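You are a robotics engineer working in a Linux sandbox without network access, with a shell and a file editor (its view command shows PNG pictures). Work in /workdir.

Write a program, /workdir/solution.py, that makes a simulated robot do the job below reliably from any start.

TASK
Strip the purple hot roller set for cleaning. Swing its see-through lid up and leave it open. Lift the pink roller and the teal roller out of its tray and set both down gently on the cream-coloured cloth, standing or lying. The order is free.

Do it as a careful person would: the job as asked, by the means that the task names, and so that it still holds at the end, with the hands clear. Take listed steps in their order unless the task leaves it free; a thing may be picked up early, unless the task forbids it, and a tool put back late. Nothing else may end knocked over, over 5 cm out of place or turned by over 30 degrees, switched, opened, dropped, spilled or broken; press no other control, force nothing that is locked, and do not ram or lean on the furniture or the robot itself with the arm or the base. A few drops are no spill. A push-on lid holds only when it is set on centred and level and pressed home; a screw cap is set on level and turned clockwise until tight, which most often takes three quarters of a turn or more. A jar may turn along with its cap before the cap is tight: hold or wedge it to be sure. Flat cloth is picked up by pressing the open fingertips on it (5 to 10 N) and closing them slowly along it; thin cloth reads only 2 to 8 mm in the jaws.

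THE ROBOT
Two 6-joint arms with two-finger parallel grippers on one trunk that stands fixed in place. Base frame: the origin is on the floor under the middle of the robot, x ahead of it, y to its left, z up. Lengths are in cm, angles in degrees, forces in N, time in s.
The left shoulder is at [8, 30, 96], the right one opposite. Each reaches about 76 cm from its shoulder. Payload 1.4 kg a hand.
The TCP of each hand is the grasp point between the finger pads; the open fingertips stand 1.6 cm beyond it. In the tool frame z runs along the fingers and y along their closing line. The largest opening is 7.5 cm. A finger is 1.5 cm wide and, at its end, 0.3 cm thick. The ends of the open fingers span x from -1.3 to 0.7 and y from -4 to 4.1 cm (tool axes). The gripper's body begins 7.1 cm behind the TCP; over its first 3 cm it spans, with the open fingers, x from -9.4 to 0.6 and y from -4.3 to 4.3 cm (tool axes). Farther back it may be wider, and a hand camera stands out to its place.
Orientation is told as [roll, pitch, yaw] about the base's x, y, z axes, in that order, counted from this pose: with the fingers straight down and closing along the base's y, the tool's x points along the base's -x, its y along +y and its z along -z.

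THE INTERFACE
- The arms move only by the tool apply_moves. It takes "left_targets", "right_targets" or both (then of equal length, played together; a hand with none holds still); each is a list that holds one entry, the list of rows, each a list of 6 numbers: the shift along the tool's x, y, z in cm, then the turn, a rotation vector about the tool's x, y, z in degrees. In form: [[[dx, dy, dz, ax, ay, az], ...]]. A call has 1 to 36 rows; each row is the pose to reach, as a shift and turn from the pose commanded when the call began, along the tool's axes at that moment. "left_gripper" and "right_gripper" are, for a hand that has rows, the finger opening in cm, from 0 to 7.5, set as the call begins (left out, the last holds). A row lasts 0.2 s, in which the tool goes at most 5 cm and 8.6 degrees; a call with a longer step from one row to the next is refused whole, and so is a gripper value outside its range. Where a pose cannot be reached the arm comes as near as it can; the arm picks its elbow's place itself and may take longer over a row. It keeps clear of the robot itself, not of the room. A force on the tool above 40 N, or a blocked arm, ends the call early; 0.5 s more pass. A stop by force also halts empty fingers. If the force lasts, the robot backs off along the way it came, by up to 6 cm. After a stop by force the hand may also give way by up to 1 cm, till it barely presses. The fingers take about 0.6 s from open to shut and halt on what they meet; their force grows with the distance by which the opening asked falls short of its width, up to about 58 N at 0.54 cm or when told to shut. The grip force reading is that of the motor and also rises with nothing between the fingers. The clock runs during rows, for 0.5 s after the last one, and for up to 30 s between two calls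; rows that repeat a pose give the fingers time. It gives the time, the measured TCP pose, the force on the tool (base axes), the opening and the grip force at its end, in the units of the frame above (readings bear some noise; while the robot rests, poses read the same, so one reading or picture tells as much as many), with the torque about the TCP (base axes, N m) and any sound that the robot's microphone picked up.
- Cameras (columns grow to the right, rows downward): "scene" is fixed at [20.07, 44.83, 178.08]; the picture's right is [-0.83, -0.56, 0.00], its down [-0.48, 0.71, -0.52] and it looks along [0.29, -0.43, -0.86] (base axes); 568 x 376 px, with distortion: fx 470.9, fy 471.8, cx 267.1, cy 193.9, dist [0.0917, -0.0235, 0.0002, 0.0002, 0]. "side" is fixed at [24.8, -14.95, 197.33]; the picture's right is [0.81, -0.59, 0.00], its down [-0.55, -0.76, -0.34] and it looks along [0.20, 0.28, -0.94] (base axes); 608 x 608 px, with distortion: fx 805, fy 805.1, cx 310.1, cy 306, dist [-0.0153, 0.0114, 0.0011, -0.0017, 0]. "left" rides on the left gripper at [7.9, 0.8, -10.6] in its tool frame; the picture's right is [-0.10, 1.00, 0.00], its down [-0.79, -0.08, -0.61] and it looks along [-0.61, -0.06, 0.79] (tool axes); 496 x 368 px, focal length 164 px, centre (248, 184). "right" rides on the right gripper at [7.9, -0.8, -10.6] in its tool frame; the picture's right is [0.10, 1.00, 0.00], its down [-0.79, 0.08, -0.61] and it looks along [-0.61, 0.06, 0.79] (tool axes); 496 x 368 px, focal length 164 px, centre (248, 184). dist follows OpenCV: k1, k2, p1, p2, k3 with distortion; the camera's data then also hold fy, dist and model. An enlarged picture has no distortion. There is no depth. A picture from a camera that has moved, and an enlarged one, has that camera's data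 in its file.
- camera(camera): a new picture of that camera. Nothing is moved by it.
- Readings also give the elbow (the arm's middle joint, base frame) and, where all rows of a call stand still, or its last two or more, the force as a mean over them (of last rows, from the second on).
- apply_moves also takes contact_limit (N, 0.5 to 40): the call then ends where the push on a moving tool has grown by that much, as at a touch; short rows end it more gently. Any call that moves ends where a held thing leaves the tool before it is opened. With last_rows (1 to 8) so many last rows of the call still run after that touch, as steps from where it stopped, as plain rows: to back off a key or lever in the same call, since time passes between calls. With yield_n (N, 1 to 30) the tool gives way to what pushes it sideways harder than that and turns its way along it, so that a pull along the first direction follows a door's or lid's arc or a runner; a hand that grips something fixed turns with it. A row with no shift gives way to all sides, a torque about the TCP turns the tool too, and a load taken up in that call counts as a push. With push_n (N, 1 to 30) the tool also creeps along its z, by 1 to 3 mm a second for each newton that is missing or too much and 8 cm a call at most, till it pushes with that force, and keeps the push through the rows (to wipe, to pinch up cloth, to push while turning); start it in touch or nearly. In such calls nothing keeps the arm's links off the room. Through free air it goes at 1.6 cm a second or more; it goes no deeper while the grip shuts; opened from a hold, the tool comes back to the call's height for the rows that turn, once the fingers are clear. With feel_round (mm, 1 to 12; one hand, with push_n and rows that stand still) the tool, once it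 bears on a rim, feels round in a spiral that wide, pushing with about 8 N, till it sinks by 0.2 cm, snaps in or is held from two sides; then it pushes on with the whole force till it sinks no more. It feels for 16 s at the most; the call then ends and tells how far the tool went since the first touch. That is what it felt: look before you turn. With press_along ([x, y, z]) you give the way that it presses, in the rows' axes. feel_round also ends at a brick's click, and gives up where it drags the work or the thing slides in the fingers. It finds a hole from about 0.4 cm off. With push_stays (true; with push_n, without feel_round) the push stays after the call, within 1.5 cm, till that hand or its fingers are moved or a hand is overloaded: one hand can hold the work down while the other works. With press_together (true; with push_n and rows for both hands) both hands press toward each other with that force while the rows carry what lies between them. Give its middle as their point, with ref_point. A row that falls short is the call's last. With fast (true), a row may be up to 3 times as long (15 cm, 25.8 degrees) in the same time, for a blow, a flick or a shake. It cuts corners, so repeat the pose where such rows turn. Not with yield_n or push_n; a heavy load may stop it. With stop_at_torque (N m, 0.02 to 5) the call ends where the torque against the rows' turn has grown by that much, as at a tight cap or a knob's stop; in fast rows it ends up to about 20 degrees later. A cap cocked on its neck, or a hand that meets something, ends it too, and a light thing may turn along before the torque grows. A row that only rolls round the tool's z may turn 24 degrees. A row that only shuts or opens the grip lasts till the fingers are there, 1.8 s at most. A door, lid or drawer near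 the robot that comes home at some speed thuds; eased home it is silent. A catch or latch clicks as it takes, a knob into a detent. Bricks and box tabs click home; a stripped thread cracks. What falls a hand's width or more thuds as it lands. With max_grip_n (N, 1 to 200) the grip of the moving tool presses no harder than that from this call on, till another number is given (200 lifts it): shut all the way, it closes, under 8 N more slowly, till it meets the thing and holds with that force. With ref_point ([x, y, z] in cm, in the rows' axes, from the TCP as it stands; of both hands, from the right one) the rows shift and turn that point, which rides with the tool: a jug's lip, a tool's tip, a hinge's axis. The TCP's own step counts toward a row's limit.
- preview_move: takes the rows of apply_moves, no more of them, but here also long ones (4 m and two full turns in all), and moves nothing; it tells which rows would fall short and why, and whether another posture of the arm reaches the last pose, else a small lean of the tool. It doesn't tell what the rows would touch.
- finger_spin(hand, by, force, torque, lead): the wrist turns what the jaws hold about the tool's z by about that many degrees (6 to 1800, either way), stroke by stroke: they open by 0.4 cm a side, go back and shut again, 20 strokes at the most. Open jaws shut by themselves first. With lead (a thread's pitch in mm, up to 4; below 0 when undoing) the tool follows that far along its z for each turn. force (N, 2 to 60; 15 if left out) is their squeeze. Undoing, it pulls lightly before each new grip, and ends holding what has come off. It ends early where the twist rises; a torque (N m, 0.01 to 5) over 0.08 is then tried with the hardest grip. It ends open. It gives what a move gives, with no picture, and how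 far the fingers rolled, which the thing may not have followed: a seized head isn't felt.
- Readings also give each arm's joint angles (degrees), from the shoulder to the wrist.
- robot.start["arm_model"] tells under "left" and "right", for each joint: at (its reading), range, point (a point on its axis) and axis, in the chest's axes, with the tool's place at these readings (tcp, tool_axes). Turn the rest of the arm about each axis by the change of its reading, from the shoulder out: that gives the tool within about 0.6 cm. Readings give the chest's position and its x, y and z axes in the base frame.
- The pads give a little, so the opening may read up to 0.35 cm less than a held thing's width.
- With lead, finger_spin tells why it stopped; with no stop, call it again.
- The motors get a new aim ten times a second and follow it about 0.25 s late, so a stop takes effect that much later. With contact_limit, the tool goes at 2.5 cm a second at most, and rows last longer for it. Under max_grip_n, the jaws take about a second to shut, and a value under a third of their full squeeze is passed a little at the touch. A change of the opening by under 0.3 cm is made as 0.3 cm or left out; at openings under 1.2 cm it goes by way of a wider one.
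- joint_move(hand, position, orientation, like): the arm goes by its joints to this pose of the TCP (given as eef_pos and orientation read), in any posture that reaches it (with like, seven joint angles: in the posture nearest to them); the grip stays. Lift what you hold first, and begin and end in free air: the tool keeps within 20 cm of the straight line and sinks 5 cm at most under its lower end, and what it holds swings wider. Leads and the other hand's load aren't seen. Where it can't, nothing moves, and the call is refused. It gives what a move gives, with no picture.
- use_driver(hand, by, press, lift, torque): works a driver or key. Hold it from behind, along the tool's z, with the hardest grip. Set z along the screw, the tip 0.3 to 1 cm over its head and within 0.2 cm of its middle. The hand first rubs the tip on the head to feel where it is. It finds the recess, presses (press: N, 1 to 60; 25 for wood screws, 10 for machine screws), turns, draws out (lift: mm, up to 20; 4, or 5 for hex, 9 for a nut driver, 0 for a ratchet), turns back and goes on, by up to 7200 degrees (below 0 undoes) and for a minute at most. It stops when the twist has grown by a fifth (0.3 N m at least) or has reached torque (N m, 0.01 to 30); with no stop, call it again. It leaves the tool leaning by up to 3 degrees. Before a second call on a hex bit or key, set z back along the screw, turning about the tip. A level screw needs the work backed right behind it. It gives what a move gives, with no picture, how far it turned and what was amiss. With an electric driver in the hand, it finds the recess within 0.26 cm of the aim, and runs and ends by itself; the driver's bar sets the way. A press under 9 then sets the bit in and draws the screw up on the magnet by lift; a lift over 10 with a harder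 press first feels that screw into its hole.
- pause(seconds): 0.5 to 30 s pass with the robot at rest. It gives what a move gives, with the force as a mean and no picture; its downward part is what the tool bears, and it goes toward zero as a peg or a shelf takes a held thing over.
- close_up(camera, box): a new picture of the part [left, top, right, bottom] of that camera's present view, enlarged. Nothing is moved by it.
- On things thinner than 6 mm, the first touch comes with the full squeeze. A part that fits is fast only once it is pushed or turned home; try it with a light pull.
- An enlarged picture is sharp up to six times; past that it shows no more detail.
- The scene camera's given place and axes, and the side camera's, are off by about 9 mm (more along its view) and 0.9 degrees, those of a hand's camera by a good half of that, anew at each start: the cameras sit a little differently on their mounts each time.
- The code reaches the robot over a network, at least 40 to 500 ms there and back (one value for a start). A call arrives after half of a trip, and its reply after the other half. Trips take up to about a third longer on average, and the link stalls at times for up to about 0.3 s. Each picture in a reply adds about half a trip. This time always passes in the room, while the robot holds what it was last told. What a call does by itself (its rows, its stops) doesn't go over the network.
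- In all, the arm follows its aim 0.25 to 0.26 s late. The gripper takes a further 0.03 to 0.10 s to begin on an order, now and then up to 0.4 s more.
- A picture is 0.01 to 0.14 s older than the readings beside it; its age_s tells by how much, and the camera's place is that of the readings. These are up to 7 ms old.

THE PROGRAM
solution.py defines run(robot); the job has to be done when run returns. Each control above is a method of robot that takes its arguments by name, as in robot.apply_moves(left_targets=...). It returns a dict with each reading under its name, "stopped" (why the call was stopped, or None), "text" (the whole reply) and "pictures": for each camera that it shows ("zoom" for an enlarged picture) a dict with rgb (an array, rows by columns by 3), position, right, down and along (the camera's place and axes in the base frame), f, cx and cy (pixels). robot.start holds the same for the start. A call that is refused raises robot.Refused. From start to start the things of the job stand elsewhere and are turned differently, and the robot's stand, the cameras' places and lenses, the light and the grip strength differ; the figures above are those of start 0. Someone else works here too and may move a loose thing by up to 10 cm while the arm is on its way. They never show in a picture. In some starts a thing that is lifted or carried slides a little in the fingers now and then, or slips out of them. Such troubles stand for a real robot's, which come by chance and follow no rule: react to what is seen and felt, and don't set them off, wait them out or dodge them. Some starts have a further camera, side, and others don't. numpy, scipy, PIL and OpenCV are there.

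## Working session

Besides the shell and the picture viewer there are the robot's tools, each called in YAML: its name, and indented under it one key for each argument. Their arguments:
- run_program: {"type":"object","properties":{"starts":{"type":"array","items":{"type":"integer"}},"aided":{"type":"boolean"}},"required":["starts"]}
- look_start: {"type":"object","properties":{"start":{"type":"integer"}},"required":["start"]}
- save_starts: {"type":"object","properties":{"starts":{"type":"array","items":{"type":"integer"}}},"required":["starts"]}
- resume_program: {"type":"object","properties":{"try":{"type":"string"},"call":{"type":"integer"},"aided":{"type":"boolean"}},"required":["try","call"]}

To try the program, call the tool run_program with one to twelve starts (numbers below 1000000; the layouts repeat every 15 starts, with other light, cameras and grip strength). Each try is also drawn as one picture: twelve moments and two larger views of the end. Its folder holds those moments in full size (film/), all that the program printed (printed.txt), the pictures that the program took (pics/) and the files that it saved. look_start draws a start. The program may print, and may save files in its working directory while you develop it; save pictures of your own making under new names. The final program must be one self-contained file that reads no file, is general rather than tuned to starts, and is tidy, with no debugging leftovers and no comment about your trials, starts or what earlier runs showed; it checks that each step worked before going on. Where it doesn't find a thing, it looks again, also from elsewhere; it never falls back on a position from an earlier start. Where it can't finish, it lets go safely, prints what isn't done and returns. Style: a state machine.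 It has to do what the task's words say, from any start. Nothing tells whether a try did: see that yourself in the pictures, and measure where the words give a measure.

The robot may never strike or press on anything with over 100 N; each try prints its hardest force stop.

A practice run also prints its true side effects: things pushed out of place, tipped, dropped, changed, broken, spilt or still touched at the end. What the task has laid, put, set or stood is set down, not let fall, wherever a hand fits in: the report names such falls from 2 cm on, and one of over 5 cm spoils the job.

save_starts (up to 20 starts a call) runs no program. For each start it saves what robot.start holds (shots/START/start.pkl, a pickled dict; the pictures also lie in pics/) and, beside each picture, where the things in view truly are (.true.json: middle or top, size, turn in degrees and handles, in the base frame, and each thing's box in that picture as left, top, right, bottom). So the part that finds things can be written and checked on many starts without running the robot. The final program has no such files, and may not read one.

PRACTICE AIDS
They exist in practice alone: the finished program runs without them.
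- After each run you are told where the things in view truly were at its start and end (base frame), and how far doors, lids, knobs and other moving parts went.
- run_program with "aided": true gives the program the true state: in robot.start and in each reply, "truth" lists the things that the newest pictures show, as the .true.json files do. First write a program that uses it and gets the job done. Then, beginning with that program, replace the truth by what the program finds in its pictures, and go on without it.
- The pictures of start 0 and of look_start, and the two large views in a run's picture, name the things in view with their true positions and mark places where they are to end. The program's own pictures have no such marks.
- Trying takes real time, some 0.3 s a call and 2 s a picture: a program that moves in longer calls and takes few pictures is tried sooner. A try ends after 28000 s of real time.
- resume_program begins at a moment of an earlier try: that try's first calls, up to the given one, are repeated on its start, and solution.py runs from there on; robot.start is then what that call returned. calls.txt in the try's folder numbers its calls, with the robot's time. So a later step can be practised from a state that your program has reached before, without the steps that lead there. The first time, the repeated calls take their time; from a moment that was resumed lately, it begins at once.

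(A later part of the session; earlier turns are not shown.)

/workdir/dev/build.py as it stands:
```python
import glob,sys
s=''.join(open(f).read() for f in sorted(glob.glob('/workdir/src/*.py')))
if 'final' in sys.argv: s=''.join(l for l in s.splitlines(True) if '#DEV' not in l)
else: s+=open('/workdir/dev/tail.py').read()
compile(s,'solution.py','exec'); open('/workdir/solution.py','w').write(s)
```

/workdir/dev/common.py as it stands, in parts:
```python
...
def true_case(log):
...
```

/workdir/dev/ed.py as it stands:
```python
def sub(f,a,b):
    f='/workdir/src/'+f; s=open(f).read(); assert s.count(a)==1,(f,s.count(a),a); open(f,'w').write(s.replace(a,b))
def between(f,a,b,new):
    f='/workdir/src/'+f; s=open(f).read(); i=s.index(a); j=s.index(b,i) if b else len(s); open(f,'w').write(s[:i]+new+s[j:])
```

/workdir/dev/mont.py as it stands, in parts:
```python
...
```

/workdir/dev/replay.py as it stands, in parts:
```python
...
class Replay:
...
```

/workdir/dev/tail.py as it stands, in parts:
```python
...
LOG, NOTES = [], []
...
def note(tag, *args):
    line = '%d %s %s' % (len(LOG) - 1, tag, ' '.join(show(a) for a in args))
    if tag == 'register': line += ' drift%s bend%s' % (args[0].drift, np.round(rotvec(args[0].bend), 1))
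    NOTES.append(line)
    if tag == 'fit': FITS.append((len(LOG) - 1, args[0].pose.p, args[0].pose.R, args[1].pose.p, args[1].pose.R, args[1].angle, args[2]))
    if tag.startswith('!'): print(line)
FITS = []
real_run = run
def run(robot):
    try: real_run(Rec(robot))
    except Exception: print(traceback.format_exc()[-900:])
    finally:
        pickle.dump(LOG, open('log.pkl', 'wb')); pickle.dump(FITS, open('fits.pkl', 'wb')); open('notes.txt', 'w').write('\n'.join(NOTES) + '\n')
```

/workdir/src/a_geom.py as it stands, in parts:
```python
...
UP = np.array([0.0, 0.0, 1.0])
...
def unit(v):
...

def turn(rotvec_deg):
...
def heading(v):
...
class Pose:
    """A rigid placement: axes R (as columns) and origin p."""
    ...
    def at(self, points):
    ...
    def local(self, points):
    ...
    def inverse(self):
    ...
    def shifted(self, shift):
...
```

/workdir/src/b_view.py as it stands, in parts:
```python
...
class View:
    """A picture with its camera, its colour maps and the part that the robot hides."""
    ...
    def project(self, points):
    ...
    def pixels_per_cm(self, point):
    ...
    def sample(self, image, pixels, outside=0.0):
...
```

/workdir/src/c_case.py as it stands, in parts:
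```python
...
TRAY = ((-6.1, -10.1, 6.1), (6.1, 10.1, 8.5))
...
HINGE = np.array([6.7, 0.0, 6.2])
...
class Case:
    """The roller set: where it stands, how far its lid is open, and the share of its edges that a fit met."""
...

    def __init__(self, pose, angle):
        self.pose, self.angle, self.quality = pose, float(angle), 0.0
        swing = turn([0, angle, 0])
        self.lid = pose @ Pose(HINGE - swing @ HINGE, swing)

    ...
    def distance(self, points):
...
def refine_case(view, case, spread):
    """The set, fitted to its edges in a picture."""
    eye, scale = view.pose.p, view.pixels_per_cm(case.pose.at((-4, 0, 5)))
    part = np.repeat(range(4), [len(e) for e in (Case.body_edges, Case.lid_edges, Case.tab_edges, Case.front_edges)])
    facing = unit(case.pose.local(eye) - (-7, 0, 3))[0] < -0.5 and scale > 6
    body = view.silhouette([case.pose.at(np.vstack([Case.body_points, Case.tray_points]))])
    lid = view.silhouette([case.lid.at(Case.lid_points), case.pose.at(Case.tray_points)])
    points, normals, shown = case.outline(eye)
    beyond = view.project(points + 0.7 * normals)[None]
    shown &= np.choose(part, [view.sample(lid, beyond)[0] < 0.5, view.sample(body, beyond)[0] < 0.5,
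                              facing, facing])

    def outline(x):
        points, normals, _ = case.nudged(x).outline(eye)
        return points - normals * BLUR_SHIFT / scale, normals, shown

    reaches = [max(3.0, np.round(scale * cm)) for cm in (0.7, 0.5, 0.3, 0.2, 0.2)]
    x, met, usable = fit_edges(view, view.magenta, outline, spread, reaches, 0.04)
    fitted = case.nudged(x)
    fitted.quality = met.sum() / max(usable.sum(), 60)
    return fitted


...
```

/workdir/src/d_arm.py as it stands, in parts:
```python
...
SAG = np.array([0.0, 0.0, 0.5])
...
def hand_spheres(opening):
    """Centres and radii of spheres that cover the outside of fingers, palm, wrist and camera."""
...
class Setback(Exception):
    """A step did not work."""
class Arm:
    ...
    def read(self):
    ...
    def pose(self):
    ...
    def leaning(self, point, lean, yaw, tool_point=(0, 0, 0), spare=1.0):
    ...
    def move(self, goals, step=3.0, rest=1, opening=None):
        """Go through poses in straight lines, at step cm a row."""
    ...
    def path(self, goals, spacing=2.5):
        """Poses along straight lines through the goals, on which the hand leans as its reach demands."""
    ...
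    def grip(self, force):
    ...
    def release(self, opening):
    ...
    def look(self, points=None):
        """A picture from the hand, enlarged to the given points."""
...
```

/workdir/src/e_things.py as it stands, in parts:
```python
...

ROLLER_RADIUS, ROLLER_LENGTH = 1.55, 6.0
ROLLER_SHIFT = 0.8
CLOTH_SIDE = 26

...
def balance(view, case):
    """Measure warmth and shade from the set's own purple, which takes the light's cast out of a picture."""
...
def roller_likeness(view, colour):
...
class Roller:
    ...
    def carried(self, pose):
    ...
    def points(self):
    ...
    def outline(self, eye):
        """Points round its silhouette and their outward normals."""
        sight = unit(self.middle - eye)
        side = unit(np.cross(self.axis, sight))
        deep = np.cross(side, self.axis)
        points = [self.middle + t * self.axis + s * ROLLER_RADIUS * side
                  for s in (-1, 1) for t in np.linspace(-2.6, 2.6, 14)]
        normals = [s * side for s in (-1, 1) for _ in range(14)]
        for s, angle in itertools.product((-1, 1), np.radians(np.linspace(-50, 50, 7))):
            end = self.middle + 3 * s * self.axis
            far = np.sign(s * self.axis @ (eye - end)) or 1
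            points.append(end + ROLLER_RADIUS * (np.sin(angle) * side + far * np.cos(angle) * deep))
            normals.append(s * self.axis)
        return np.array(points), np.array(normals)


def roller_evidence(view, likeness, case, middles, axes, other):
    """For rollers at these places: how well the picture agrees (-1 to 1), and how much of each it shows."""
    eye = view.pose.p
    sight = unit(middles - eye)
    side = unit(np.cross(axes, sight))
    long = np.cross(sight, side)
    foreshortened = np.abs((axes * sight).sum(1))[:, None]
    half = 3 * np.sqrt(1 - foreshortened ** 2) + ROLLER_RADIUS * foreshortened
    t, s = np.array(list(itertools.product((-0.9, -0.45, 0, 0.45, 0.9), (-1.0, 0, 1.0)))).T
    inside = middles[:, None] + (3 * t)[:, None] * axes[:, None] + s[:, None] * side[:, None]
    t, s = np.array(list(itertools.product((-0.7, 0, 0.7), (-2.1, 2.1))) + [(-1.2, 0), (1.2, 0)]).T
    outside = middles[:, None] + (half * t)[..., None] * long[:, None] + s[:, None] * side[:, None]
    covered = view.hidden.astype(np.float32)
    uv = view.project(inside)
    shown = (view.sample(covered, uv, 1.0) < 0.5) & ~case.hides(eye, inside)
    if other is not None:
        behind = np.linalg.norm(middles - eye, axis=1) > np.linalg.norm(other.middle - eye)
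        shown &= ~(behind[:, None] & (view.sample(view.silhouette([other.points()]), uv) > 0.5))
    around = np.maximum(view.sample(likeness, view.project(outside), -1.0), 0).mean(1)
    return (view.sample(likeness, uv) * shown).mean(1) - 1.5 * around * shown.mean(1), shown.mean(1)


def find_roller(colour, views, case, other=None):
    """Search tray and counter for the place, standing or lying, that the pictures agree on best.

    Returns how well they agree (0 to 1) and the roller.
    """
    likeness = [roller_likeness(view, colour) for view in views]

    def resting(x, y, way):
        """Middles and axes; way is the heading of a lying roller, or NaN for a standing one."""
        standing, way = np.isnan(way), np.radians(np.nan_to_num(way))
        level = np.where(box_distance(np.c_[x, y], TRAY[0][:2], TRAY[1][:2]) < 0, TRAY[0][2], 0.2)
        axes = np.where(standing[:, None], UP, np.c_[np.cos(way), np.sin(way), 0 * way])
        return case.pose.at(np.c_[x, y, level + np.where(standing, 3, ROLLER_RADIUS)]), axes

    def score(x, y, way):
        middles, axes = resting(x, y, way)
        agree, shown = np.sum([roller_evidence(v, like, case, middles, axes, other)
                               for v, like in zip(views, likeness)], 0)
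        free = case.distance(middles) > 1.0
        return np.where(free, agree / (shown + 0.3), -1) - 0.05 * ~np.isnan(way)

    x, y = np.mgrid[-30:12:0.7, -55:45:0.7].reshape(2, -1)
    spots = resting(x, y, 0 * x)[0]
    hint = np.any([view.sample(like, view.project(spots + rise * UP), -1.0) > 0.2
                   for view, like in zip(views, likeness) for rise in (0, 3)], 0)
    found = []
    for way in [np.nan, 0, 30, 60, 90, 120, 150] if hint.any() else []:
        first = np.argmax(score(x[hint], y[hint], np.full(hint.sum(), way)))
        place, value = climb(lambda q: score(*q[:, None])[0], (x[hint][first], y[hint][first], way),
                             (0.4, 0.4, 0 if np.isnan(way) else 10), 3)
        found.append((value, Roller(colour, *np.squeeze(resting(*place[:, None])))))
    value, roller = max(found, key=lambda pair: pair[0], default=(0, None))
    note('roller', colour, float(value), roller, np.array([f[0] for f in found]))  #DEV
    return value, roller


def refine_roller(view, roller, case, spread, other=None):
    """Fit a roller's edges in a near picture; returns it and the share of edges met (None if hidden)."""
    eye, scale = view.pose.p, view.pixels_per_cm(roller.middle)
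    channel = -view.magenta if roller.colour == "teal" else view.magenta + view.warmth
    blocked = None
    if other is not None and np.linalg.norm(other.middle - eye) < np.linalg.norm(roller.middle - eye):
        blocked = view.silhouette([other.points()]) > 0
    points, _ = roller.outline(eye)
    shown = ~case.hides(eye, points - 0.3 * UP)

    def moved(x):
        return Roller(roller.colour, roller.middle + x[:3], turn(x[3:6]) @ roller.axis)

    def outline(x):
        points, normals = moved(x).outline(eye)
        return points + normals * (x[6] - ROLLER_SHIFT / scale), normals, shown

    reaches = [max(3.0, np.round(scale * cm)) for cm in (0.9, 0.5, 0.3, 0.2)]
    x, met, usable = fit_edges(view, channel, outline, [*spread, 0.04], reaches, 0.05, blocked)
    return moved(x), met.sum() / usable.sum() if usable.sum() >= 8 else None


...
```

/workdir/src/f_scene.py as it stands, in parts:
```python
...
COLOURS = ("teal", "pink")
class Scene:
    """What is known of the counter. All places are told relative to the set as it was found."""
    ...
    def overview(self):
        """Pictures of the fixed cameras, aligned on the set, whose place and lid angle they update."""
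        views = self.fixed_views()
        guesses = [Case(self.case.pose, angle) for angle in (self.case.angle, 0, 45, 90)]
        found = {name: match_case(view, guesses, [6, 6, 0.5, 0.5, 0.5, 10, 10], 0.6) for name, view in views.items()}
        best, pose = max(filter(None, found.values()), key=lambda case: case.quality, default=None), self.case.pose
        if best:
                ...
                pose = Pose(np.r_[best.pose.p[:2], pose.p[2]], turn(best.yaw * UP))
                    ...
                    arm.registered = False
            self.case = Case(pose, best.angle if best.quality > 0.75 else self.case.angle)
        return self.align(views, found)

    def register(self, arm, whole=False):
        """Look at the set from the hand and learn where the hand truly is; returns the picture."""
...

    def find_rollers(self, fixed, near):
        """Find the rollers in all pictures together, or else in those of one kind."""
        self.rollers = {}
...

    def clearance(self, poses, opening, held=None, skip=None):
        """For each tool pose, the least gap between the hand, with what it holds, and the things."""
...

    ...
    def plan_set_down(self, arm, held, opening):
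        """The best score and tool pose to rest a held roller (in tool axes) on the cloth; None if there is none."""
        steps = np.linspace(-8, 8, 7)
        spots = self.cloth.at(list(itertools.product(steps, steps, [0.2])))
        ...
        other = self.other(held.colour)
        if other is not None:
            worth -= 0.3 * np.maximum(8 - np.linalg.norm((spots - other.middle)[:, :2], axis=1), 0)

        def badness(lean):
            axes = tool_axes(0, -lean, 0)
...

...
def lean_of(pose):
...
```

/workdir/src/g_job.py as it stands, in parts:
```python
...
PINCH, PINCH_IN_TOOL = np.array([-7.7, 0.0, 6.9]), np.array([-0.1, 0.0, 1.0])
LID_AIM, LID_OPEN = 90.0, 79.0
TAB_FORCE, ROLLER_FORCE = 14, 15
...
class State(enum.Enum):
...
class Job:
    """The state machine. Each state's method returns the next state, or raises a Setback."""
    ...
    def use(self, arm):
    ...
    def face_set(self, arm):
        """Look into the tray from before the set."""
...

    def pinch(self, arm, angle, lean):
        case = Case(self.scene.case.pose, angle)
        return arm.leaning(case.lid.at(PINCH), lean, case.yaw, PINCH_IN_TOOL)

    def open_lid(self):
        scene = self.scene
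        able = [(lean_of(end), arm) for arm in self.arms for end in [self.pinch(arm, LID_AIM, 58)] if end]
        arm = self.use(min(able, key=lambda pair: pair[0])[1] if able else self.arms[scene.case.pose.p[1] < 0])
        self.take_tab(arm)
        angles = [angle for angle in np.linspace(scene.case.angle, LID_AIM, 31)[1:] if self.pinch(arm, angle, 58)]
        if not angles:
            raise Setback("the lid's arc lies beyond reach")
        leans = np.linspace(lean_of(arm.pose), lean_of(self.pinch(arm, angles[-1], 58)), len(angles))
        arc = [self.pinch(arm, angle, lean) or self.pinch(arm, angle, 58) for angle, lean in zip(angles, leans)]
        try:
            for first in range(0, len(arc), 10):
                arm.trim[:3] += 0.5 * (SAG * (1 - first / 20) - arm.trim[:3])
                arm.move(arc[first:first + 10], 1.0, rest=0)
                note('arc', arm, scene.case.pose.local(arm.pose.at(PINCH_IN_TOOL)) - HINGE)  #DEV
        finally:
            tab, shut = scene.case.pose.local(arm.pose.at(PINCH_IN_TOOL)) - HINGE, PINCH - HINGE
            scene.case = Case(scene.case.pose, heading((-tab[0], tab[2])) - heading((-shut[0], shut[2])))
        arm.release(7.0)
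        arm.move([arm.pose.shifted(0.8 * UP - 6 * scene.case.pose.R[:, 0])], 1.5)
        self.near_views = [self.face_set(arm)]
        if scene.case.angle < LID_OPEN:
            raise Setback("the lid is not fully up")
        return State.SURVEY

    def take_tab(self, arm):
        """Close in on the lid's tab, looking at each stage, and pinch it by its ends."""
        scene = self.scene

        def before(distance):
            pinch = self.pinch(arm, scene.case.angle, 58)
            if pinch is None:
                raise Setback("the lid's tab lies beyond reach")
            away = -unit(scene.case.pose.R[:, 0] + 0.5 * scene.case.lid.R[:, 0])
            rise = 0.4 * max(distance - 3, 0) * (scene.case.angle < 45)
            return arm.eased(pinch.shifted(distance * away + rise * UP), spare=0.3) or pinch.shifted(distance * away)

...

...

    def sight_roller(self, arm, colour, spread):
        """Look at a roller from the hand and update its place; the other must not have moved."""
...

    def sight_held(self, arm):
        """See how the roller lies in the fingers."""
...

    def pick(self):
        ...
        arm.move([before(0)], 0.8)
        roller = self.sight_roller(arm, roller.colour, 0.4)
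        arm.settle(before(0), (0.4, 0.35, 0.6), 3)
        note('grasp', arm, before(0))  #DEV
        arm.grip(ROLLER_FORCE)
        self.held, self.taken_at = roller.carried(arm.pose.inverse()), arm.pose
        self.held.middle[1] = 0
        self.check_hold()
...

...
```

```bash
cd /workdir && cut -c1-200 runs/012_start4/notes.txt | grep -v -e ' move ' -e state -e route -e ' register ' -e ' other ' -e lower | head -75
```

```text
4 fit view case[63.92  7.19 90.08] yaw-0.6 lid-0.1 0.88 0.88 0.12
4 fit view case[63.98  7.04 87.93] yaw0.2 lid0.0 0.88 0.88 0.11
6 fit view case[63.7   8.06 87.24] yaw1.7 lid-0.0 0.88 0.88 0.26
8 fit view case[63.72  7.41 89.94] yaw-0.2 lid-0.0 0.93 0.93 0.93
11 fit view case[63.8   7.1  89.91] yaw-0.4 lid0.1 0.84 0.84 0.84
13 fit view case[63.89  7.18 90.  ] yaw-0.6 lid0.0 0.81 0.81 0.81
13 pinch l p[55.19  7.12 97.6 ] o[  0. -58.  -1.] lag[-0.39 -0.16  0.19] w6.99 F[-6.  3. -2.] pose[55.32  7.28 97.43] o[  0. -58.  -1.]
15 arc l p[ 56.29   7.28 101.91] o[  3. -61.  -5.] lag[-1.39  0.02 -2.7 ] w4.98 F[-1. -1. -1.] [-13.4    0.     5.24]
16 arc l p[ 61.92   7.04 108.26] o[  3. -72.  -6.] lag[-1.18 -0.16 -1.21] w4.99 F[-6.  3. -2.] [-7.72 -0.2  11.77]
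17 arc l p[ 69.68   6.68 110.11] o[  1. -84.  -2.] lag[-0.67 -0.44 -0.66] w4.99 F[-11.   4.  -4.] [ 0.07 -0.46 13.82]
21 fit view case[63.45  6.98 90.35] yaw1.1 lid85.1 0.87 0.87 0.86
24 fit view case[63.96  7.04 90.03] yaw-0.1 lid83.7 1.00 1.00 1.00
24 fit view case[63.87  6.89 90.06] yaw-0.9 lid84.5 0.79 0.79 0.79
24 roller teal 0.68 teal[63.15 -0.1  99.18] ax[0. 0. 1.] [ 0.68 -0.18 -0.14  0.03  0.25  0.02  0.12]
24 roller pink 0.90 pink[64.7  14.08 99.18] ax[0. 0. 1.] [0.9  0.14 0.16 0.16 0.22 0.12 0.09]
24 cloth 1.41 [ 54.62 -21.71  90.08] 0 0.00
24 plan 2.30 r p[ 25.92 -45.99 104.57] o[ -1. -20. -38.] lag[-0.09 -0.    0.14] w7.50 F[ 2. -1.  3.] teal[63.15 -0.1  99.18] ax[0. 0. 1.] pose[ 63.15  -0.1  100.68] o[  0. -60.  36.] 5.50
26 fit view case[63.47  8.58 92.37] yaw0.7 lid81.2 0.89 0.89 0.26
28 fit view case[64.73  5.84 90.91] yaw-0.5 lid84.1 0.85 0.78 0.85
28 sight teal [63.89  0.62 99.26] [0.74 0.72 0.07] 1.00
30 fit view case[63.85  7.44 90.23] yaw-1.2 lid88.2 0.78 0.78 0.76
30 sight teal [63.89  0.62 99.26] [0. 0. 0.] 0.00
30 setback the teal roller is not where it was
35 fit view case[63.93  7.27 90.1 ] yaw-0.6 lid83.9 1.00 1.00 1.00
35 fit view case[63.93  7.24 89.97] yaw-0.5 lid84.4 0.79 0.79 0.79
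37 fit view case[63.33  8.39 88.84] yaw-2.1 lid82.4 0.90 0.88 0.90
40 fit view case[63.93  7.19 90.06] yaw-0.6 lid84.1 1.00 1.00 1.00
40 fit view case[63.92  7.2  90.05] yaw-0.6 lid84.3 0.79 0.79 0.79
40 roller teal 0.74 teal[62.72  7.   99.18] ax[0. 0. 1.] [ 0.74 -0.05  0.06  0.01  0.05 -0.05 -0.05]
40 roller pink 0.91 pink[64.7  14.48 99.18] ax[0. 0. 1.] [0.91 0.13 0.39 0.37 0.23 0.14 0.1 ]
40 cloth 1.44 [ 54.62 -21.71  90.08] 0 0.00
40 plan 2.31 r p[ 27.31 -45.76 103.02] o[ -0. -20. -37.] lag[-0.01  0.23  0.02] w6.99 F[-1.  0. -2.] teal[62.72  7.   99.18] ax[0. 0. 1.] pose[ 62.72   7.   100.68] o[ -0. -60.  33.] 5.50
42 fit view case[64.41  6.64 90.87] yaw0.1 lid85.7 0.77 0.76 0.77
42 sight teal [63.5   7.34 99.24] [0.78 0.34 0.06] 1.00
44 fit view case[63.67  6.98 90.27] yaw-2.0 lid83.6 0.87 0.84 0.87
44 sight teal [63.65  7.56 99.25] [0.15 0.21 0.02] 0.97
46 fit view case[64.15  7.3  90.05] yaw0.5 lid82.8 0.73 0.38 0.73
46 sight teal [63.45  7.61 99.44] [-0.2   0.05  0.19] 0.97
47 grasp r p[ 63.61   7.64 101.42] o[ -1. -61.  34.] lag[ 0.16 -0.26  0.6 ] w5.50 F[-9. -6. -3.] pose[ 63.45   7.61 100.94] o[ -0. -60.  33.]
50 held r p[ 63.72   7.86 103.98] o[ -0. -63.  33.] lag[ 0.14  0.03 -1.79] w2.91 F[9. 6. 2.] [1.71 0.   0.69] [-0.87 -0.   -0.49] -> [ 2.18 -0.02  0.16] [-0.89  0.05 -0.46] 0.75
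50 spot -0.20 pose[ 52.86 -24.21  95.34] o[  0. -60.   7.]
53 held r p[ 52.84 -24.22  98.88] o[  0. -60.   7.] lag[-0.02 -0.01  0.54] w2.86 F[-0.  0.  2.] [ 2.18 -0.02  0.16] [-0.89  0.05 -0.46] -> [ 2.32 -0.03 -0.13] [-0.87  0.02 -0.49] 0.86
55 cloth 1.22 [ 54.62 -21.71  90.08] 0 0.00
71 fit view case[63.93  7.24 90.1 ] yaw-0.6 lid84.3 1.00 1.00 1.00
71 fit view case[63.92  7.18 90.1 ] yaw-0.6 lid84.2 0.78 0.78 0.78
71 roller teal 0.53 teal[ 52.29 -24.19  93.28] ax[0. 0. 1.] [ 0.53 -0.14 -0.22 -0.06 -0.07 -0.06 -0.3 ]
71 roller pink 0.64 pink[64.7  14.08 99.18] ax[0. 0. 1.] [ 0.64 -0.05  0.18  0.38  0.4   0.27 -0.05]
71 cloth 1.35 [ 54.62 -21.71  90.08] 0 0.00
71 plan 2.23 l p[ 26.14  46.88 105.87] o[  0. -20.  40.] lag[-0.23 -0.06 -0.07] w6.99 F[-1. -2. -1.] pink[64.7  14.08 99.18] ax[0. 0. 1.] pose[ 64.7   14.08 100.68] o[  0. -56. -31.] 5.50
73 fit view case[63.42  5.8  89.83] yaw-1.9 lid86.6 0.87 0.83 0.87
73 sight pink [65.08 14.01 99.21] [ 0.39 -0.07  0.02] 0.97
75 fit view case[63.94  7.29 90.39] yaw-0.9 lid86.9 0.79 0.79 0.79
75 sight pink [65.22 13.86 99.19] [ 0.13 -0.15 -0.01] 1.00
79 fit view case[64.6   7.26 89.26] yaw0.9 lid89.0 0.91 0.91 0.84
79 sight pink [65.08 14.63 99.64] [-0.14  0.77  0.45] 0.81
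82 grasp l p[ 65.19  14.8  101.25] o[  0. -56. -31.] lag[ 0.11 -0.01 -1.07] w5.49 F[-1.  0. -2.] pose[ 65.08  14.63 101.14] o[  0. -56. -31.]
85 held l p[ 65.28  14.64 106.65] o[  1. -57. -32.] lag[ 0.11 -0.17  0.85] w2.90 F[ 2. -1.  3.] [1.38 0.   0.93] [-0.83  0.01 -0.56] -> [1.6  0.07 0.17] [-0.75 -0.02 -0.66] 0.88
85 spot -0.54 pose[ 47.29 -14.36  94.62] o[  0. -48. -47.]
88 held l p[ 47.19 -14.14  98.55] o[  0. -49. -47.] lag[-0.1   0.22  0.94] w2.90 F[ 0. -1.  1.] [1.6  0.07 0.17] [-0.75 -0.02 -0.66] -> [ 1.78  0.01 -0.02] [-0.8  -0.04 -0.59] 0.76
90 cloth 1.08 [ 54.62 -21.71  90.08] 0 0.00
104 fit view case[63.92  7.23 90.08] yaw-0.6 lid84.5 0.98 0.98 0.98
104 fit view case[63.93  7.2  89.96] yaw-0.5 lid84.3 0.78 0.78 0.78
104 roller teal 0.08 teal[ 52.29 -24.19  93.28] ax[0. 0. 1.] [ 0.08 -0.16 -0.45 -0.24 -0.18 -0.13 -0.13]
104 roller teal 0.33 teal[ 51.5  -23.68  93.28] ax[0. 0. 1.] [ 0.33 -0.42 -0.33  0.11  0.12  0.12 -0.32]
104 roller teal 0.72 teal[ 62.27 -35.89  91.83] ax[-0.64  0.77  0.  ] [0.15 0.7  0.7  0.7  0.69 0.72 0.7 ]
104 roller pink 0.70 pink[ 46.   -14.02  93.28] ax[0. 0. 1.] [ 0.7  -0.05 -0.05 -0.05  0.18  0.18  0.  ]
104 cloth 1.27 [ 54.62 -21.71  90.08] 0 0.00
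104 plan 1.80 r p[ 27.43 -45.31 102.26] o[  0. -20. -36.] lag[ 0.15  0.25 -0.04] w5.95 F[-2.  3. -5.] teal[ 62.27 -35.89  91.83] ax[-0.64  0.77  0.  ] pose[ 62.27 -35.89  92.73] o[  0. -48. -50.] 5.50
106 sight teal [ 62.27 -35.89  91.83] [0. 0. 0.] 0.00
106 setback the teal roller is not where it was
109 fit view case[63.93  7.21 90.08] yaw-0.6 lid84.6 1.00 1.00 0.99
109 fit view case[63.92  7.18 90.1 ] yaw-0.6 lid84.2 0.79 0.79 0.78
111 fit view case[63.6   7.84 89.11] yaw-0.9 lid82.0 0.91 0.89 0.91
114 fit view case[63.93  7.24 90.1 ] yaw-0.6 lid84.6 1.00 1.00 0.99
114 fit view case[63.92  7.2  90.07] yaw-0.7 lid84.2 0.78 0.77 0.78
```

View /workdir/runs/012_start4/film.png

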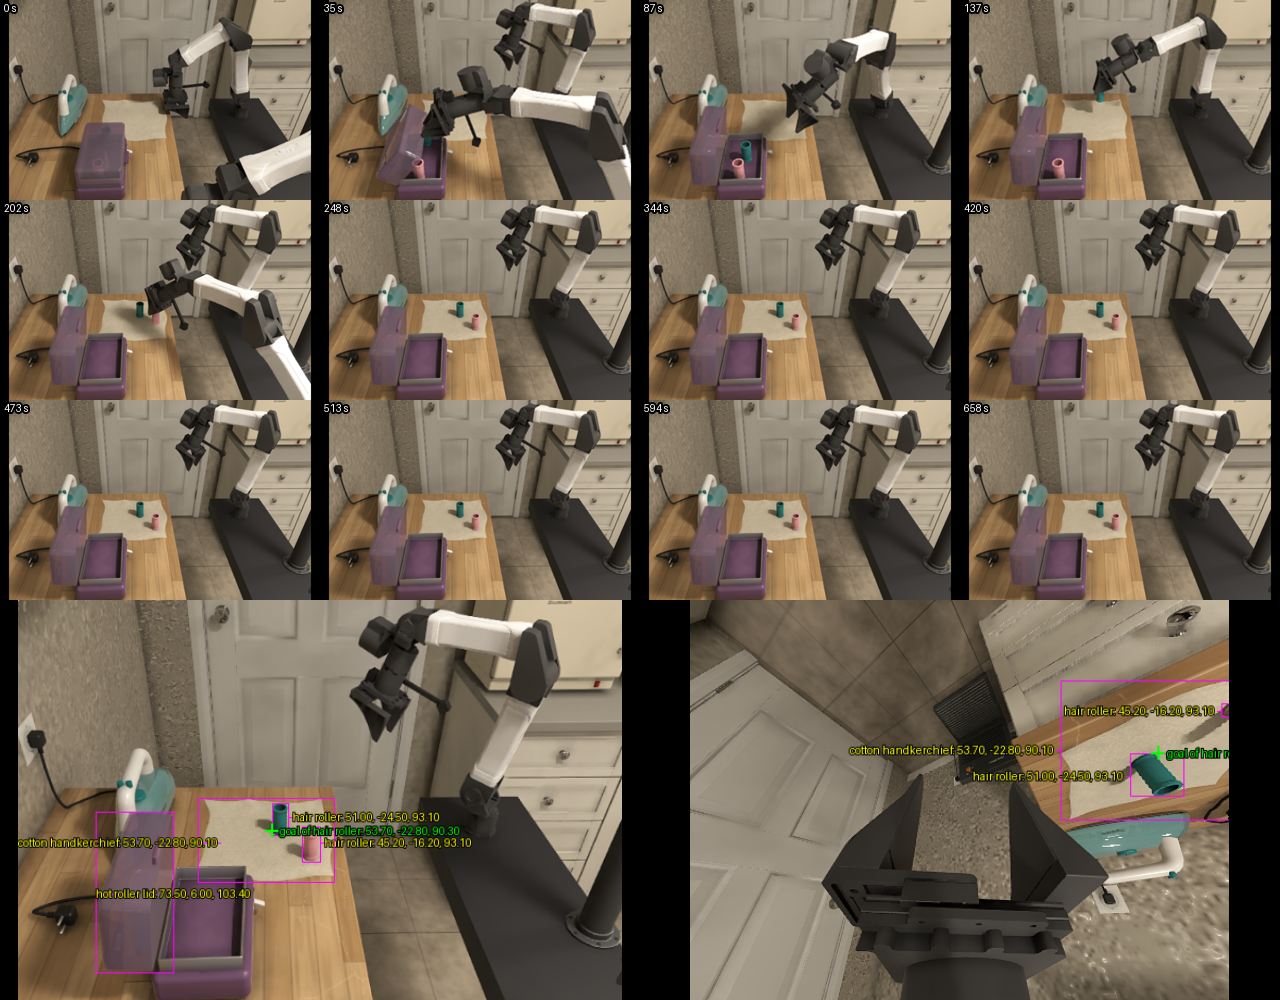

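```bash
cd /workdir && cat >> dev/tail.py <<'E'
E
python3 - <<'E'
s=open('/workdir/dev/tail.py').read()
s=s.replace('''    if tag.startswith('!'): print(line)''','''    if tag.startswith('!'): print(line)
def keep(view):
    return dict(n=view.n, p=view.pose.p, R=view.pose.R, ref=view.reference, hidden=np.packbits(view.hidden))
def spy(name, record):
    real = globals()[name]
    def f(*a, **k):
        out = real(*a, **k); CALLS.append((name, len(LOG) - 1, record(out, *a, **k))); return out
    globals()[name] = f
CALLS = []
_init = View.__init__
def init(self, picture):
    _init(self, picture)
    self.n = next(((n, k) for n in range(len(LOG) - 1, -1, -1) for k, p in LOG[n][2].get('pictures', {}).items() if p is picture), None)
View.__init__ = init
pc = lambda c: (c.pose.p, c.pose.R, c.angle)
pr = lambda r: r and (r.colour, r.middle, r.axis)
spy('refine_roller', lambda out, view, roller, case, spread, other=None: (keep(view), pr(roller), pc(case), spread, pr(other), pr(out[0]), out[1]))
_fr = Scene.find_rollers
def fr(self, fixed, near):
    _fr(self, fixed, near); CALLS.append(('find_rollers', len(LOG) - 1, ([keep(v) for v in fixed], [keep(v) for v in near], pc(self.case), [pr(r) for r in self.rollers.values()])))
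Scene.find_rollers = fr''')
s=s.replace("pickle.dump(FITS, open('fits.pkl', 'wb'));","pickle.dump(FITS, open('fits.pkl', 'wb')); pickle.dump(CALLS, open('spied.pkl', 'wb'));")
open('/workdir/dev/tail.py','w').write(s)
E
cat > dev/t17.py <<'E'
from common import *
def load(run):
    return pickle.load(open(run+'/log.pkl','rb')),pickle.load(open(run+'/fits.pkl','rb'))
rows=[]
for run in ['runs/012_start1','runs/012_start4','runs/012_start8']:
    log,F=load(run); tc=true_case(log); notes=open(run+'/notes.txt').read().split('\n')
    for l in notes:
        w=l.split()
        if len(w)>2 and w[1]=='sight' and int(w[0])<100:
            n=int(w[0]); f=[f for f in F if f[0]==n]
            if not f: continue
            _,vp,vR,cp,cR,a,sh=f[0]; v=View(log[n][2]['pictures']['zoom']); side=log[n][1]['camera']; st=log[0][2]
            wd=[r[side+'_width'] for t,k,r in log[:n] if side+'_width' in r][-1]
            import re
            v.pose=tc.pose@Pose(cp,cR).inverse()@Pose(vp,vR); oc=Case(tc.pose,a)
            m=np.array([float(x) for x in re.findall(r'-?\d+\.?\d*',l.split('[')[1])[:3]])
            C=np.array([x['centre'] for t,k,r in log[n-1:n+1] for x in r.get('truth',[]) if x['name']=='hair roller'])
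            if not len(C): continue
            c=C[np.argmin(np.linalg.norm(C-m,axis=1))]
            R=Roller(w[2],c,UP); ch=-view.magenta if 0 else (-v.magenta if w[2]=='teal' else v.magenta+v.warmth)
            # width profile
            sight=unit(c-v.pose.p); sd=unit(np.cross(UP,sight)); out=[]
            for t in (-1.6,-1.2,-0.8,-0.4,0,0.4,0.8,1.2,1.6,2.0,2.4,2.8):
                s=np.arange(-2.6,2.6,0.02); prof=v.sample(ch,v.project(c+t*UP+s[:,None]*sd)); g=ndimage.gaussian_filter1d(prof,4,order=1)
                out.append((s[np.argmin(g)]-s[np.argmax(g)])/2)
            print(run[9:],n,w[2],'d%.1f px%.0f'%(np.linalg.norm(c-v.pose.p),v.pixels_per_cm(c)),np.array(out))
E
python3 dev/t17.py
```

```text
start1 25 pink d23.3 px11 [1.57 2.09 2.09 2.02 2.04 1.47 1.51 1.43 1.46 1.41 1.45 1.57]
start1 27 pink d19.0 px13 [1.52 1.98 1.96 1.44 1.48 1.42 1.46 1.4  1.44 1.38 1.41 1.55]
start1 31 pink d14.6 px14 [ 1.94  2.01  2.    2.01  1.42  1.37  1.4   1.35  1.4   1.32 -0.12  1.5 ]
start1 55 teal d23.6 px11 [1.42 1.37 1.39 1.34 1.39 1.31 1.33 1.3  1.33 1.3  1.33 1.49]
start1 57 teal d18.5 px12 [1.41 1.33 1.39 1.33 1.38 1.29 1.34 1.31 1.33 1.29 1.28 1.44]
start1 62 teal d14.0 px13 [1.42 1.33 1.42 1.35 1.37 1.3  1.35 1.32 1.34 1.33 1.31 1.41]
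start4 28 teal d20.4 px12 [0.65 1.11 1.41 1.33 1.39 1.33 1.39 1.36 1.39 1.37 1.37 1.53]
start4 30 teal d21.4 px12 [1.43 1.37 1.43 1.39 1.44 1.37 1.46 1.41 1.45 1.4  1.45 1.59]
start4 42 teal d21.0 px12 [1.42 1.38 1.45 1.34 1.42 1.34 1.39 1.36 1.43 1.4  1.39 1.55]
start4 44 teal d16.0 px15 [1.43 1.37 1.43 1.33 1.42 1.32 1.41 1.36 1.42 1.36 1.39 1.54]
start4 46 teal d12.1 px15 [1.43 1.36 1.43 1.34 1.4  1.36 1.42 1.39 1.4  1.4  1.38 1.52]
start4 73 pink d22.7 px11 [1.36 1.41 1.41 1.39 1.42 1.37 1.44 1.38 1.42 1.4  1.41 1.58]
start4 75 pink d17.6 px14 [1.25 1.36 1.41 1.36 1.43 1.36 1.44 1.37 1.41 1.36 1.39 1.53]
start4 79 pink d13.4 px16 [0.12 0.14 0.82 1.46 1.43 1.48 1.41 1.46 1.43 1.46 1.43 1.4 ]
start8 28 pink d23.3 px11 [-0.22 -0.22 -0.2  -0.2  -0.19 -0.19 -0.23 -0.19 -0.16 -0.17 -0.16 -0.14]
start8 30 pink d18.8 px13 [-0.16 -0.23 -0.2  -0.18 -0.17 -0.2  -0.19 -0.17 -0.15 -0.16 -0.16 -0.13]
start8 33 pink d14.1 px15 [ 1.58 -0.18 -0.2  -0.18 -0.2   1.47 -0.15 -0.15 -0.15 -0.14 -0.15 -0.13]
start8 61 teal d21.5 px10 [1.37 1.33 1.38 1.31 1.38 1.33 1.38 1.33 1.38 1.34 1.39 1.53]
start8 63 teal d16.9 px10 [1.36 1.3  1.35 1.29 1.37 1.32 1.36 1.33 1.34 1.34 1.32 1.48]
start8 68 teal d12.1 px14 [1.37 1.4  1.34 1.39 1.34 1.38 1.34 1.38 1.34 1.36 1.35 1.33]
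```

```bash
cd /workdir && cat > dev/t18.py <<'E'
from replay import *
log=pickle.load(open('runs/012_start4/log.pkl','rb')); job=Job(Replay(log,0)); arm=job.arms[0]
for p in ((63,6,90),(63,11,90),(58,6,90)):
  case=Case(Pose(p),0); job.scene.case=case
  for spare in (1.0,0.3,0):
    o=[]
    for a in (60,75,85,90,93):
        c=Case(case.pose,a); P=arm.leaning(c.lid.at(PINCH),50,0,PINCH_IN_TOOL,spare)
        if P is None: o.append('%d: none'%a); continue
        cs,rs=hand_spheres(5.0); pts=P.at(cs)
        g=min((Roller('x',case.pose.at((x,y,9.1)),UP).distance(pts)-rs).min() for x in(-4.2,-2,0) for y in (0,3))
        o.append('%d: lean %d gap %.1f'%(a,lean_of(P),g))
    print(p,spare,*o,sep=' | ')
E
python3 dev/t18.py; grep -e sight -e held -e roller runs/012_start8/notes.txt | cut -c1-200
```

```text
(63, 6, 90) | 1.0 | 60: lean 64 gap 5.8 | 75: lean 72 gap 5.1 | 85: lean 76 gap 2.4 | 90: lean 80 gap 0.6 | 93: lean 82 gap -0.4
(63, 6, 90) | 0.3 | 60: lean 62 gap 5.8 | 75: lean 70 gap 5.6 | 85: lean 74 gap 2.9 | 90: lean 78 gap 1.1 | 93: lean 78 gap 0.7
(63, 6, 90) | 0 | 60: lean 60 gap 5.8 | 75: lean 68 gap 6.0 | 85: lean 74 gap 2.9 | 90: lean 76 gap 1.6 | 93: lean 78 gap 0.7
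(63, 11, 90) | 1.0 | 60: lean 58 gap 5.8 | 75: lean 66 gap 6.4 | 85: lean 72 gap 3.4 | 90: lean 74 gap 2.2 | 93: lean 76 gap 1.2
(63, 11, 90) | 0.3 | 60: lean 56 gap 5.8 | 75: lean 64 gap 6.8 | 85: lean 70 gap 3.9 | 90: lean 72 gap 2.7 | 93: lean 74 gap 1.8
(63, 11, 90) | 0 | 60: lean 56 gap 5.8 | 75: lean 64 gap 6.8 | 85: lean 70 gap 3.9 | 90: lean 72 gap 2.7 | 93: lean 74 gap 1.8
(58, 6, 90) | 1.0 | 60: lean 54 gap 5.8 | 75: lean 62 gap 7.3 | 85: lean 68 gap 4.5 | 90: lean 70 gap 3.3 | 93: lean 70 gap 2.9
(58, 6, 90) | 0.3 | 60: lean 54 gap 5.8 | 75: lean 60 gap 7.5 | 85: lean 66 gap 5.0 | 90: lean 68 gap 3.8 | 93: lean 68 gap 3.5
(58, 6, 90) | 0 | 60: lean 52 gap 5.8 | 75: lean 60 gap 7.5 | 85: lean 64 gap 5.5 | 90: lean 66 gap 4.3 | 93: lean 68 gap 3.5
24 roller teal 0.79 teal[ 60.27   3.57 100.49] ax[0. 0. 1.] [ 0.79  0.17  0.15 -0.05  0.05  0.06  0.25]
24 roller pink 0.84 pink[ 56.46   2.08 100.49] ax[0. 0. 1.] [0.84 0.14 0.12 0.02 0.2  0.19 0.26]
28 sight pink [ 56.81   2.18 100.61] [0.35 0.1  0.12] 0.71
30 sight pink [ 56.8    2.19 100.69] [-0.02  0.01  0.08] 0.80
33 sight pink [ 57.04   2.04 101.01] [ 0.24 -0.15  0.32] 0.71
39 held r p[ 56.87   2.19 106.06] o[ -1. -50.  33.] lag[ 0.02  0.05 -0.12] w3.06 F[4. 2. 2.] [0.41 0.   0.54] [-0.72 -0.01 -0.69] -> [0.93 0.01 0.19] [-0.78 -0.07 -0.62] 0.74
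41 held r p[ 45.23 -24.99  98.9 ] o[  0. -51.   7.] lag[-0.04  0.02  0.37] w3.04 F[0. 1. 2.] [0.93 0.01 0.19] [-0.78 -0.07 -0.62] -> [0.91 0.02 0.15] [-0.76 -0.03 -0.65] 0.73
59 roller teal 0.68 teal[ 60.17   3.87 100.49] ax[0. 0. 1.] [ 0.68 -0.16 -0.09 -0.02  0.1  -0.05 -0.13]
59 roller pink 0.67 pink[ 44.8  -24.59  94.59] ax[0. 0. 1.] [ 0.67 -0.05 -0.05 -0.05 -0.03 -0.24 -0.17]
61 sight teal [ 60.82   3.57 100.44] [ 0.66 -0.3  -0.05] 1.00
63 sight teal [ 61.27   3.57 100.55] [0.44 0.   0.11] 1.00
68 sight teal [ 61.2    3.53 100.92] [-0.07 -0.04  0.37] 0.80
72 held l p[ 61.12   3.55 107.24] o[ -1. -57.  -0.] lag[-0.02  0.09  0.23] w2.96 F[-1.  0. -1.] [1.29 0.   0.92] [-0.83 -0.01 -0.55] -> [1.55 0.03 0.21] [-0.76  0.03 -0.65] 0.81
74 held l p[ 42.87 -18.56  97.99] o[ -0. -47. -52.] lag[ 0.18  0.22 -0.95] w2.96 F[ 5. -7.  2.] [1.55 0.03 0.21] [-0.76  0.03 -0.65] -> [1.71 0.05 0.01] [-0.79  0.02 -0.61] 0.65
88 roller teal 0.41 teal[ 41.92 -17.28  94.59] ax[0. 0. 1.] [ 0.41 -0.42 -0.25 -0.24 -0.06 -0.08 -0.3 ]
88 roller teal 0.31 teal[ 42.02 -16.58  94.59] ax[0. 0. 1.] [ 0.31 -0.41 -0.02 -0.02 -0.08 -0.02 -0.41]
88 roller teal 0.77 teal[ 42.61 -18.29  94.59] ax[0. 0. 1.] [0.77 0.43 0.12 0.43 0.43 0.57 0.43]
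88 roller pink 0.73 pink[ 44.7  -24.19  94.59] ax[0. 0. 1.] [ 0.73 -0.05 -0.05 -0.05  0.1   0.02 -0.05]
```

```bash
cd /workdir && python3 - <<'E'
import sys; sys.path.insert(0,'/workdir/dev')
from ed import *
sub('e_things.py','''ROLLER_RADIUS, ROLLER_LENGTH = 1.55, 6.0
ROLLER_SHIFT = 0.8
''','''ROLLER_RADIUS, ROLLER_WAIST, ROLLER_LENGTH = 1.55, 1.42, 6.0
ROLLER_SHIFT = {"teal": 0.6, "pink": 0.1}
''')
sub('e_things.py','''s * ROLLER_RADIUS * side
                  for s in (-1, 1) for t in np.linspace(-2.6, 2.6, 14)]''','''s * ROLLER_WAIST * side
                  for s in (-1, 1) for t in np.linspace(-2.3, 2.3, 14)]''')
sub('e_things.py','ROLLER_SHIFT / scale','ROLLER_SHIFT[roller.colour] / scale')
between('e_things.py','def find_roller','def refine_roller','''def find_roller(colour, views, case, other=None):
    """Search tray and counter for the place, standing or lying, that the pictures agree on best.

    Away from the set, on which they are aligned, they may differ a little about the place.
    Returns how well they agree (0 to 1) and the roller.
    """
    likeness = [roller_likeness(view, colour) for view in views]
    x, y = np.mgrid[-30:20:0.5, -55:45:0.5]
    feet = case.pose.at(np.stack([x, y, 0 * x], -1))
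    in_tray = case.in_tray(feet)
    feet[..., 2] += np.where(in_tray, TRAY[0][2], 0.2)
    hint = np.any([(view.sample(like, view.project(feet + rise * UP), -1.0) > 0.3)
                   for view, like in zip(views, likeness) for rise in (1.5, 3)], 0)
    hint &= case.distance(feet + 1.5 * UP) > 0.9
    best = (0, None)
    for axis in [UP] + [turn(way * UP)[0] for way in range(0, 180, 15)] if hint.any() else []:
        middles = feet[hint] + UP * (3 if axis[2] else ROLLER_RADIUS)
        agreed, shown, grid = 0, 0.3, np.full(x.shape, -1.0)
        for view, like in zip(views, likeness):
            grid[hint], share = roller_evidence(view, like, case, middles, axis, other)
            nearby = np.where(in_tray, ndimage.maximum_filter(grid, 3), ndimage.maximum_filter(grid, 7))
            agreed, shown = agreed + 0.8 * nearby[hint] + 0.2 * grid[hint], shown + share
        values = agreed / shown - (0 if axis[2] else 0.05)
        if values.max() > best[0]:
            best = (values.max(), Roller(colour, middles[np.argmax(values)], axis))
    note('roller', colour, float(best[0]), best[1], hint.sum())  #DEV
    return best


def slide_roller(view, roller, case, other, reach):
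    """The roller, moved along its support by up to reach to where a picture shows it."""
    steps = np.linspace(-reach, reach, 13)
    shifts = np.array(list(itertools.product(steps, steps, [0])))
    agreed, _ = roller_evidence(view, roller_likeness(view, roller.colour), case, roller.middle + shifts,
                                roller.axis, other)
    return roller.carried(Pose(shifts[np.argmax(agreed - 0.1 * np.linalg.norm(shifts, axis=1))]))


''')
sub('e_things.py','def roller_evidence(view, likeness, case, middles, axes, other):','def roller_evidence(view, likeness, case, middles, axis, other):')
sub('e_things.py','side = unit(np.cross(axes, sight))','side = unit(np.cross(axis, sight))')
sub('e_things.py','np.abs((axes * sight).sum(1))[:, None]','np.abs(sight @ axis)[:, None]')
sub('e_things.py','(3 * t)[:, None] * axes[:, None] + s','(3 * t)[:, None] * axis + s')
between('f_scene.py','        """Find the rollers in all','    def clearance','''        """Find the rollers in all pictures together, or else in the fixed cameras' alone, which are newer."""
        self.rollers = {}
        for colour in COLOURS:
            for views in (fixed + near, fixed):
                value, roller = find_roller(colour, views, self.case, self.other(colour))
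                if value > 0.45:
                    self.rollers[colour] = roller
                    break

''')
sub('f_scene.py','steps = np.linspace(-8, 8, 7)','steps = np.linspace(-6, 6, 7)')
sub('f_scene.py','''        if other is not None:
            worth -= 0.3 * np.maximum(8 - np.linalg.norm((spots - other.middle)[:, :2], axis=1), 0)
''','''        if other is not None:
            apart = np.linalg.norm((spots - other.middle)[:, :2], axis=1)
            worth -= 0.3 * np.maximum(8 - apart, 0) + 0.04 * np.maximum(apart.max() - apart - 4, 0) * (apart.min() > 8)
''')
between('g_job.py','    def pinch(self','    def take_tab','''    def pinch(self, arm, angle, lean):
        case = Case(self.scene.case.pose, angle)
        return arm.leaning(case.lid.at(PINCH), lean, case.yaw, PINCH_IN_TOOL, 0.5)

    def open_lid(self):
        scene = self.scene
        able = [(lean_of(end), arm) for arm in self.arms for end in [self.pinch(arm, LID_AIM, 58)] if end]
        arm = self.use(min(able, key=lambda pair: pair[0])[1] if able else self.arms[int(scene.case.pose.p[1] < 0)])
        self.take_tab(arm)
        self.swing_lid(arm, scene.case.angle, LID_AIM)
        scene.overview()
        note('lid', scene.case)  #DEV
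        if scene.case.quality and scene.case.angle < LID_AIM - 1:
            self.swing_lid(arm, LID_AIM, LID_AIM + min(LID_AIM + 1 - scene.case.angle, 7))
        arm.release(7.0)
        arm.move([arm.pose.shifted(0.8 * UP - 6 * scene.case.pose.R[:, 0])], 1.5)
        self.near_views = [self.face_set(arm)]
        if scene.case.angle < LID_OPEN:
            raise Setback("the lid is not fully up")
        return State.SURVEY

    def swing_lid(self, arm, start, end):
        """Lead the pinched tab along its arc."""
        scene = self.scene
        angles = [angle for angle in np.linspace(start, end, int((end - start) / 3) + 2)[1:]
                  if self.pinch(arm, angle, 58)]
        if not angles:
            raise Setback("the lid's arc lies beyond reach")
        leans = np.linspace(lean_of(arm.pose), lean_of(self.pinch(arm, angles[-1], 58)), len(angles))
        arc = [self.pinch(arm, angle, lean) or self.pinch(arm, angle, 58) for angle, lean in zip(angles, leans)]
        try:
            for first in range(0, len(arc), 11):
                arm.trim[:3] += 0.5 * (SAG * (1 - angles[first] / 60) - arm.trim[:3])
                arm.move(arc[first:first + 11], 1.0, rest=0)
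                note('arc', arm, scene.case.pose.local(arm.pose.at(PINCH_IN_TOOL)) - HINGE)  #DEV
        finally:
            tab, shut = scene.case.pose.local(arm.pose.at(PINCH_IN_TOOL)) - HINGE, PINCH - HINGE
            scene.case = Case(scene.case.pose, heading((-tab[0], tab[2])) - heading((-shut[0], shut[2])))

''')
sub('f_scene.py','''            self.case = Case(pose, best.angle if best.quality > 0.75 else self.case.angle)
''','''            self.case = Case(pose, best.angle, best.quality) if best.quality > 0.75 else Case(pose, self.case.angle)
''')
sub('c_case.py','''    def __init__(self, pose, angle):
        self.pose, self.angle, self.quality = pose, float(angle), 0.0''','''    def __init__(self, pose, angle, quality=0.0):
        self.pose, self.angle, self.quality = pose, float(angle), quality''')
sub('c_case.py','''    fitted.quality = met.sum() / max(usable.sum(), 60)
    return fitted''','''    return Case(fitted.pose, fitted.angle, met.sum() / max(usable.sum(), 60))''')
between('g_job.py','    def sight_roller','    def sight_held','''    def sight_roller(self, arm, colour, spread, register=True):
        """Look at a roller from the hand and update its place; the other must not have moved."""
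        scene = self.scene
        roller, other = scene.rollers[colour], scene.other(colour)
        in_tray = scene.case.in_tray(roller.middle)
        view = scene.register(arm) if in_tray and register else balance(arm.look(roller.points()), scene.case)
        self.near_views = [view]
        guess = slide_roller(view, roller, scene.case, other, spread * (2 if in_tray else 4))
        height, swing = 0.2 if in_tray else spread, 0.5 if roller.standing else 10
        seen, share = refine_roller(view, guess, scene.case, [spread, spread, height, 0.5, 0.5, swing], other)
        note('sight', colour, seen.middle, guess.middle - roller.middle, seen.middle - roller.middle, share)  #DEV
        if share is not None and share < 0.55:
            raise Setback(f"the {colour} roller is not where it was")
        scene.rollers[colour] = seen if share else roller
        if in_tray and other is not None and scene.case.in_tray(other.middle):
            beside, share = refine_roller(view, other, scene.case, [0.4, 0.4, 0.15, 0.5, 0.5, 0.5], seen)
            note('other', beside.middle, beside.middle - other.middle, share)  #DEV
            if share is not None and share < 0.3:
                raise Setback(f"the {other.colour} roller is not where it was")
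            scene.rollers[other.colour] = beside if share and share > 0.6 else other
        return scene.rollers[colour]

''')
sub('g_job.py','self.sight_roller(arm, roller.colour, 0.4)','self.sight_roller(arm, roller.colour, 0.4, register=False)')
sub('g_job.py','''        arm.grip(ROLLER_FORCE)
''','''        arm.grip(ROLLER_FORCE)
        self.near_views = []
''')
sub('g_job.py','''        self.near_views = [self.face_set(arm)]
        return State.SURVEY

    def give_up''','''        self.near_views.append(self.face_set(arm))
        return State.SURVEY

    def give_up''')
E
python3 dev/build.py
```

```text
(no output)
```

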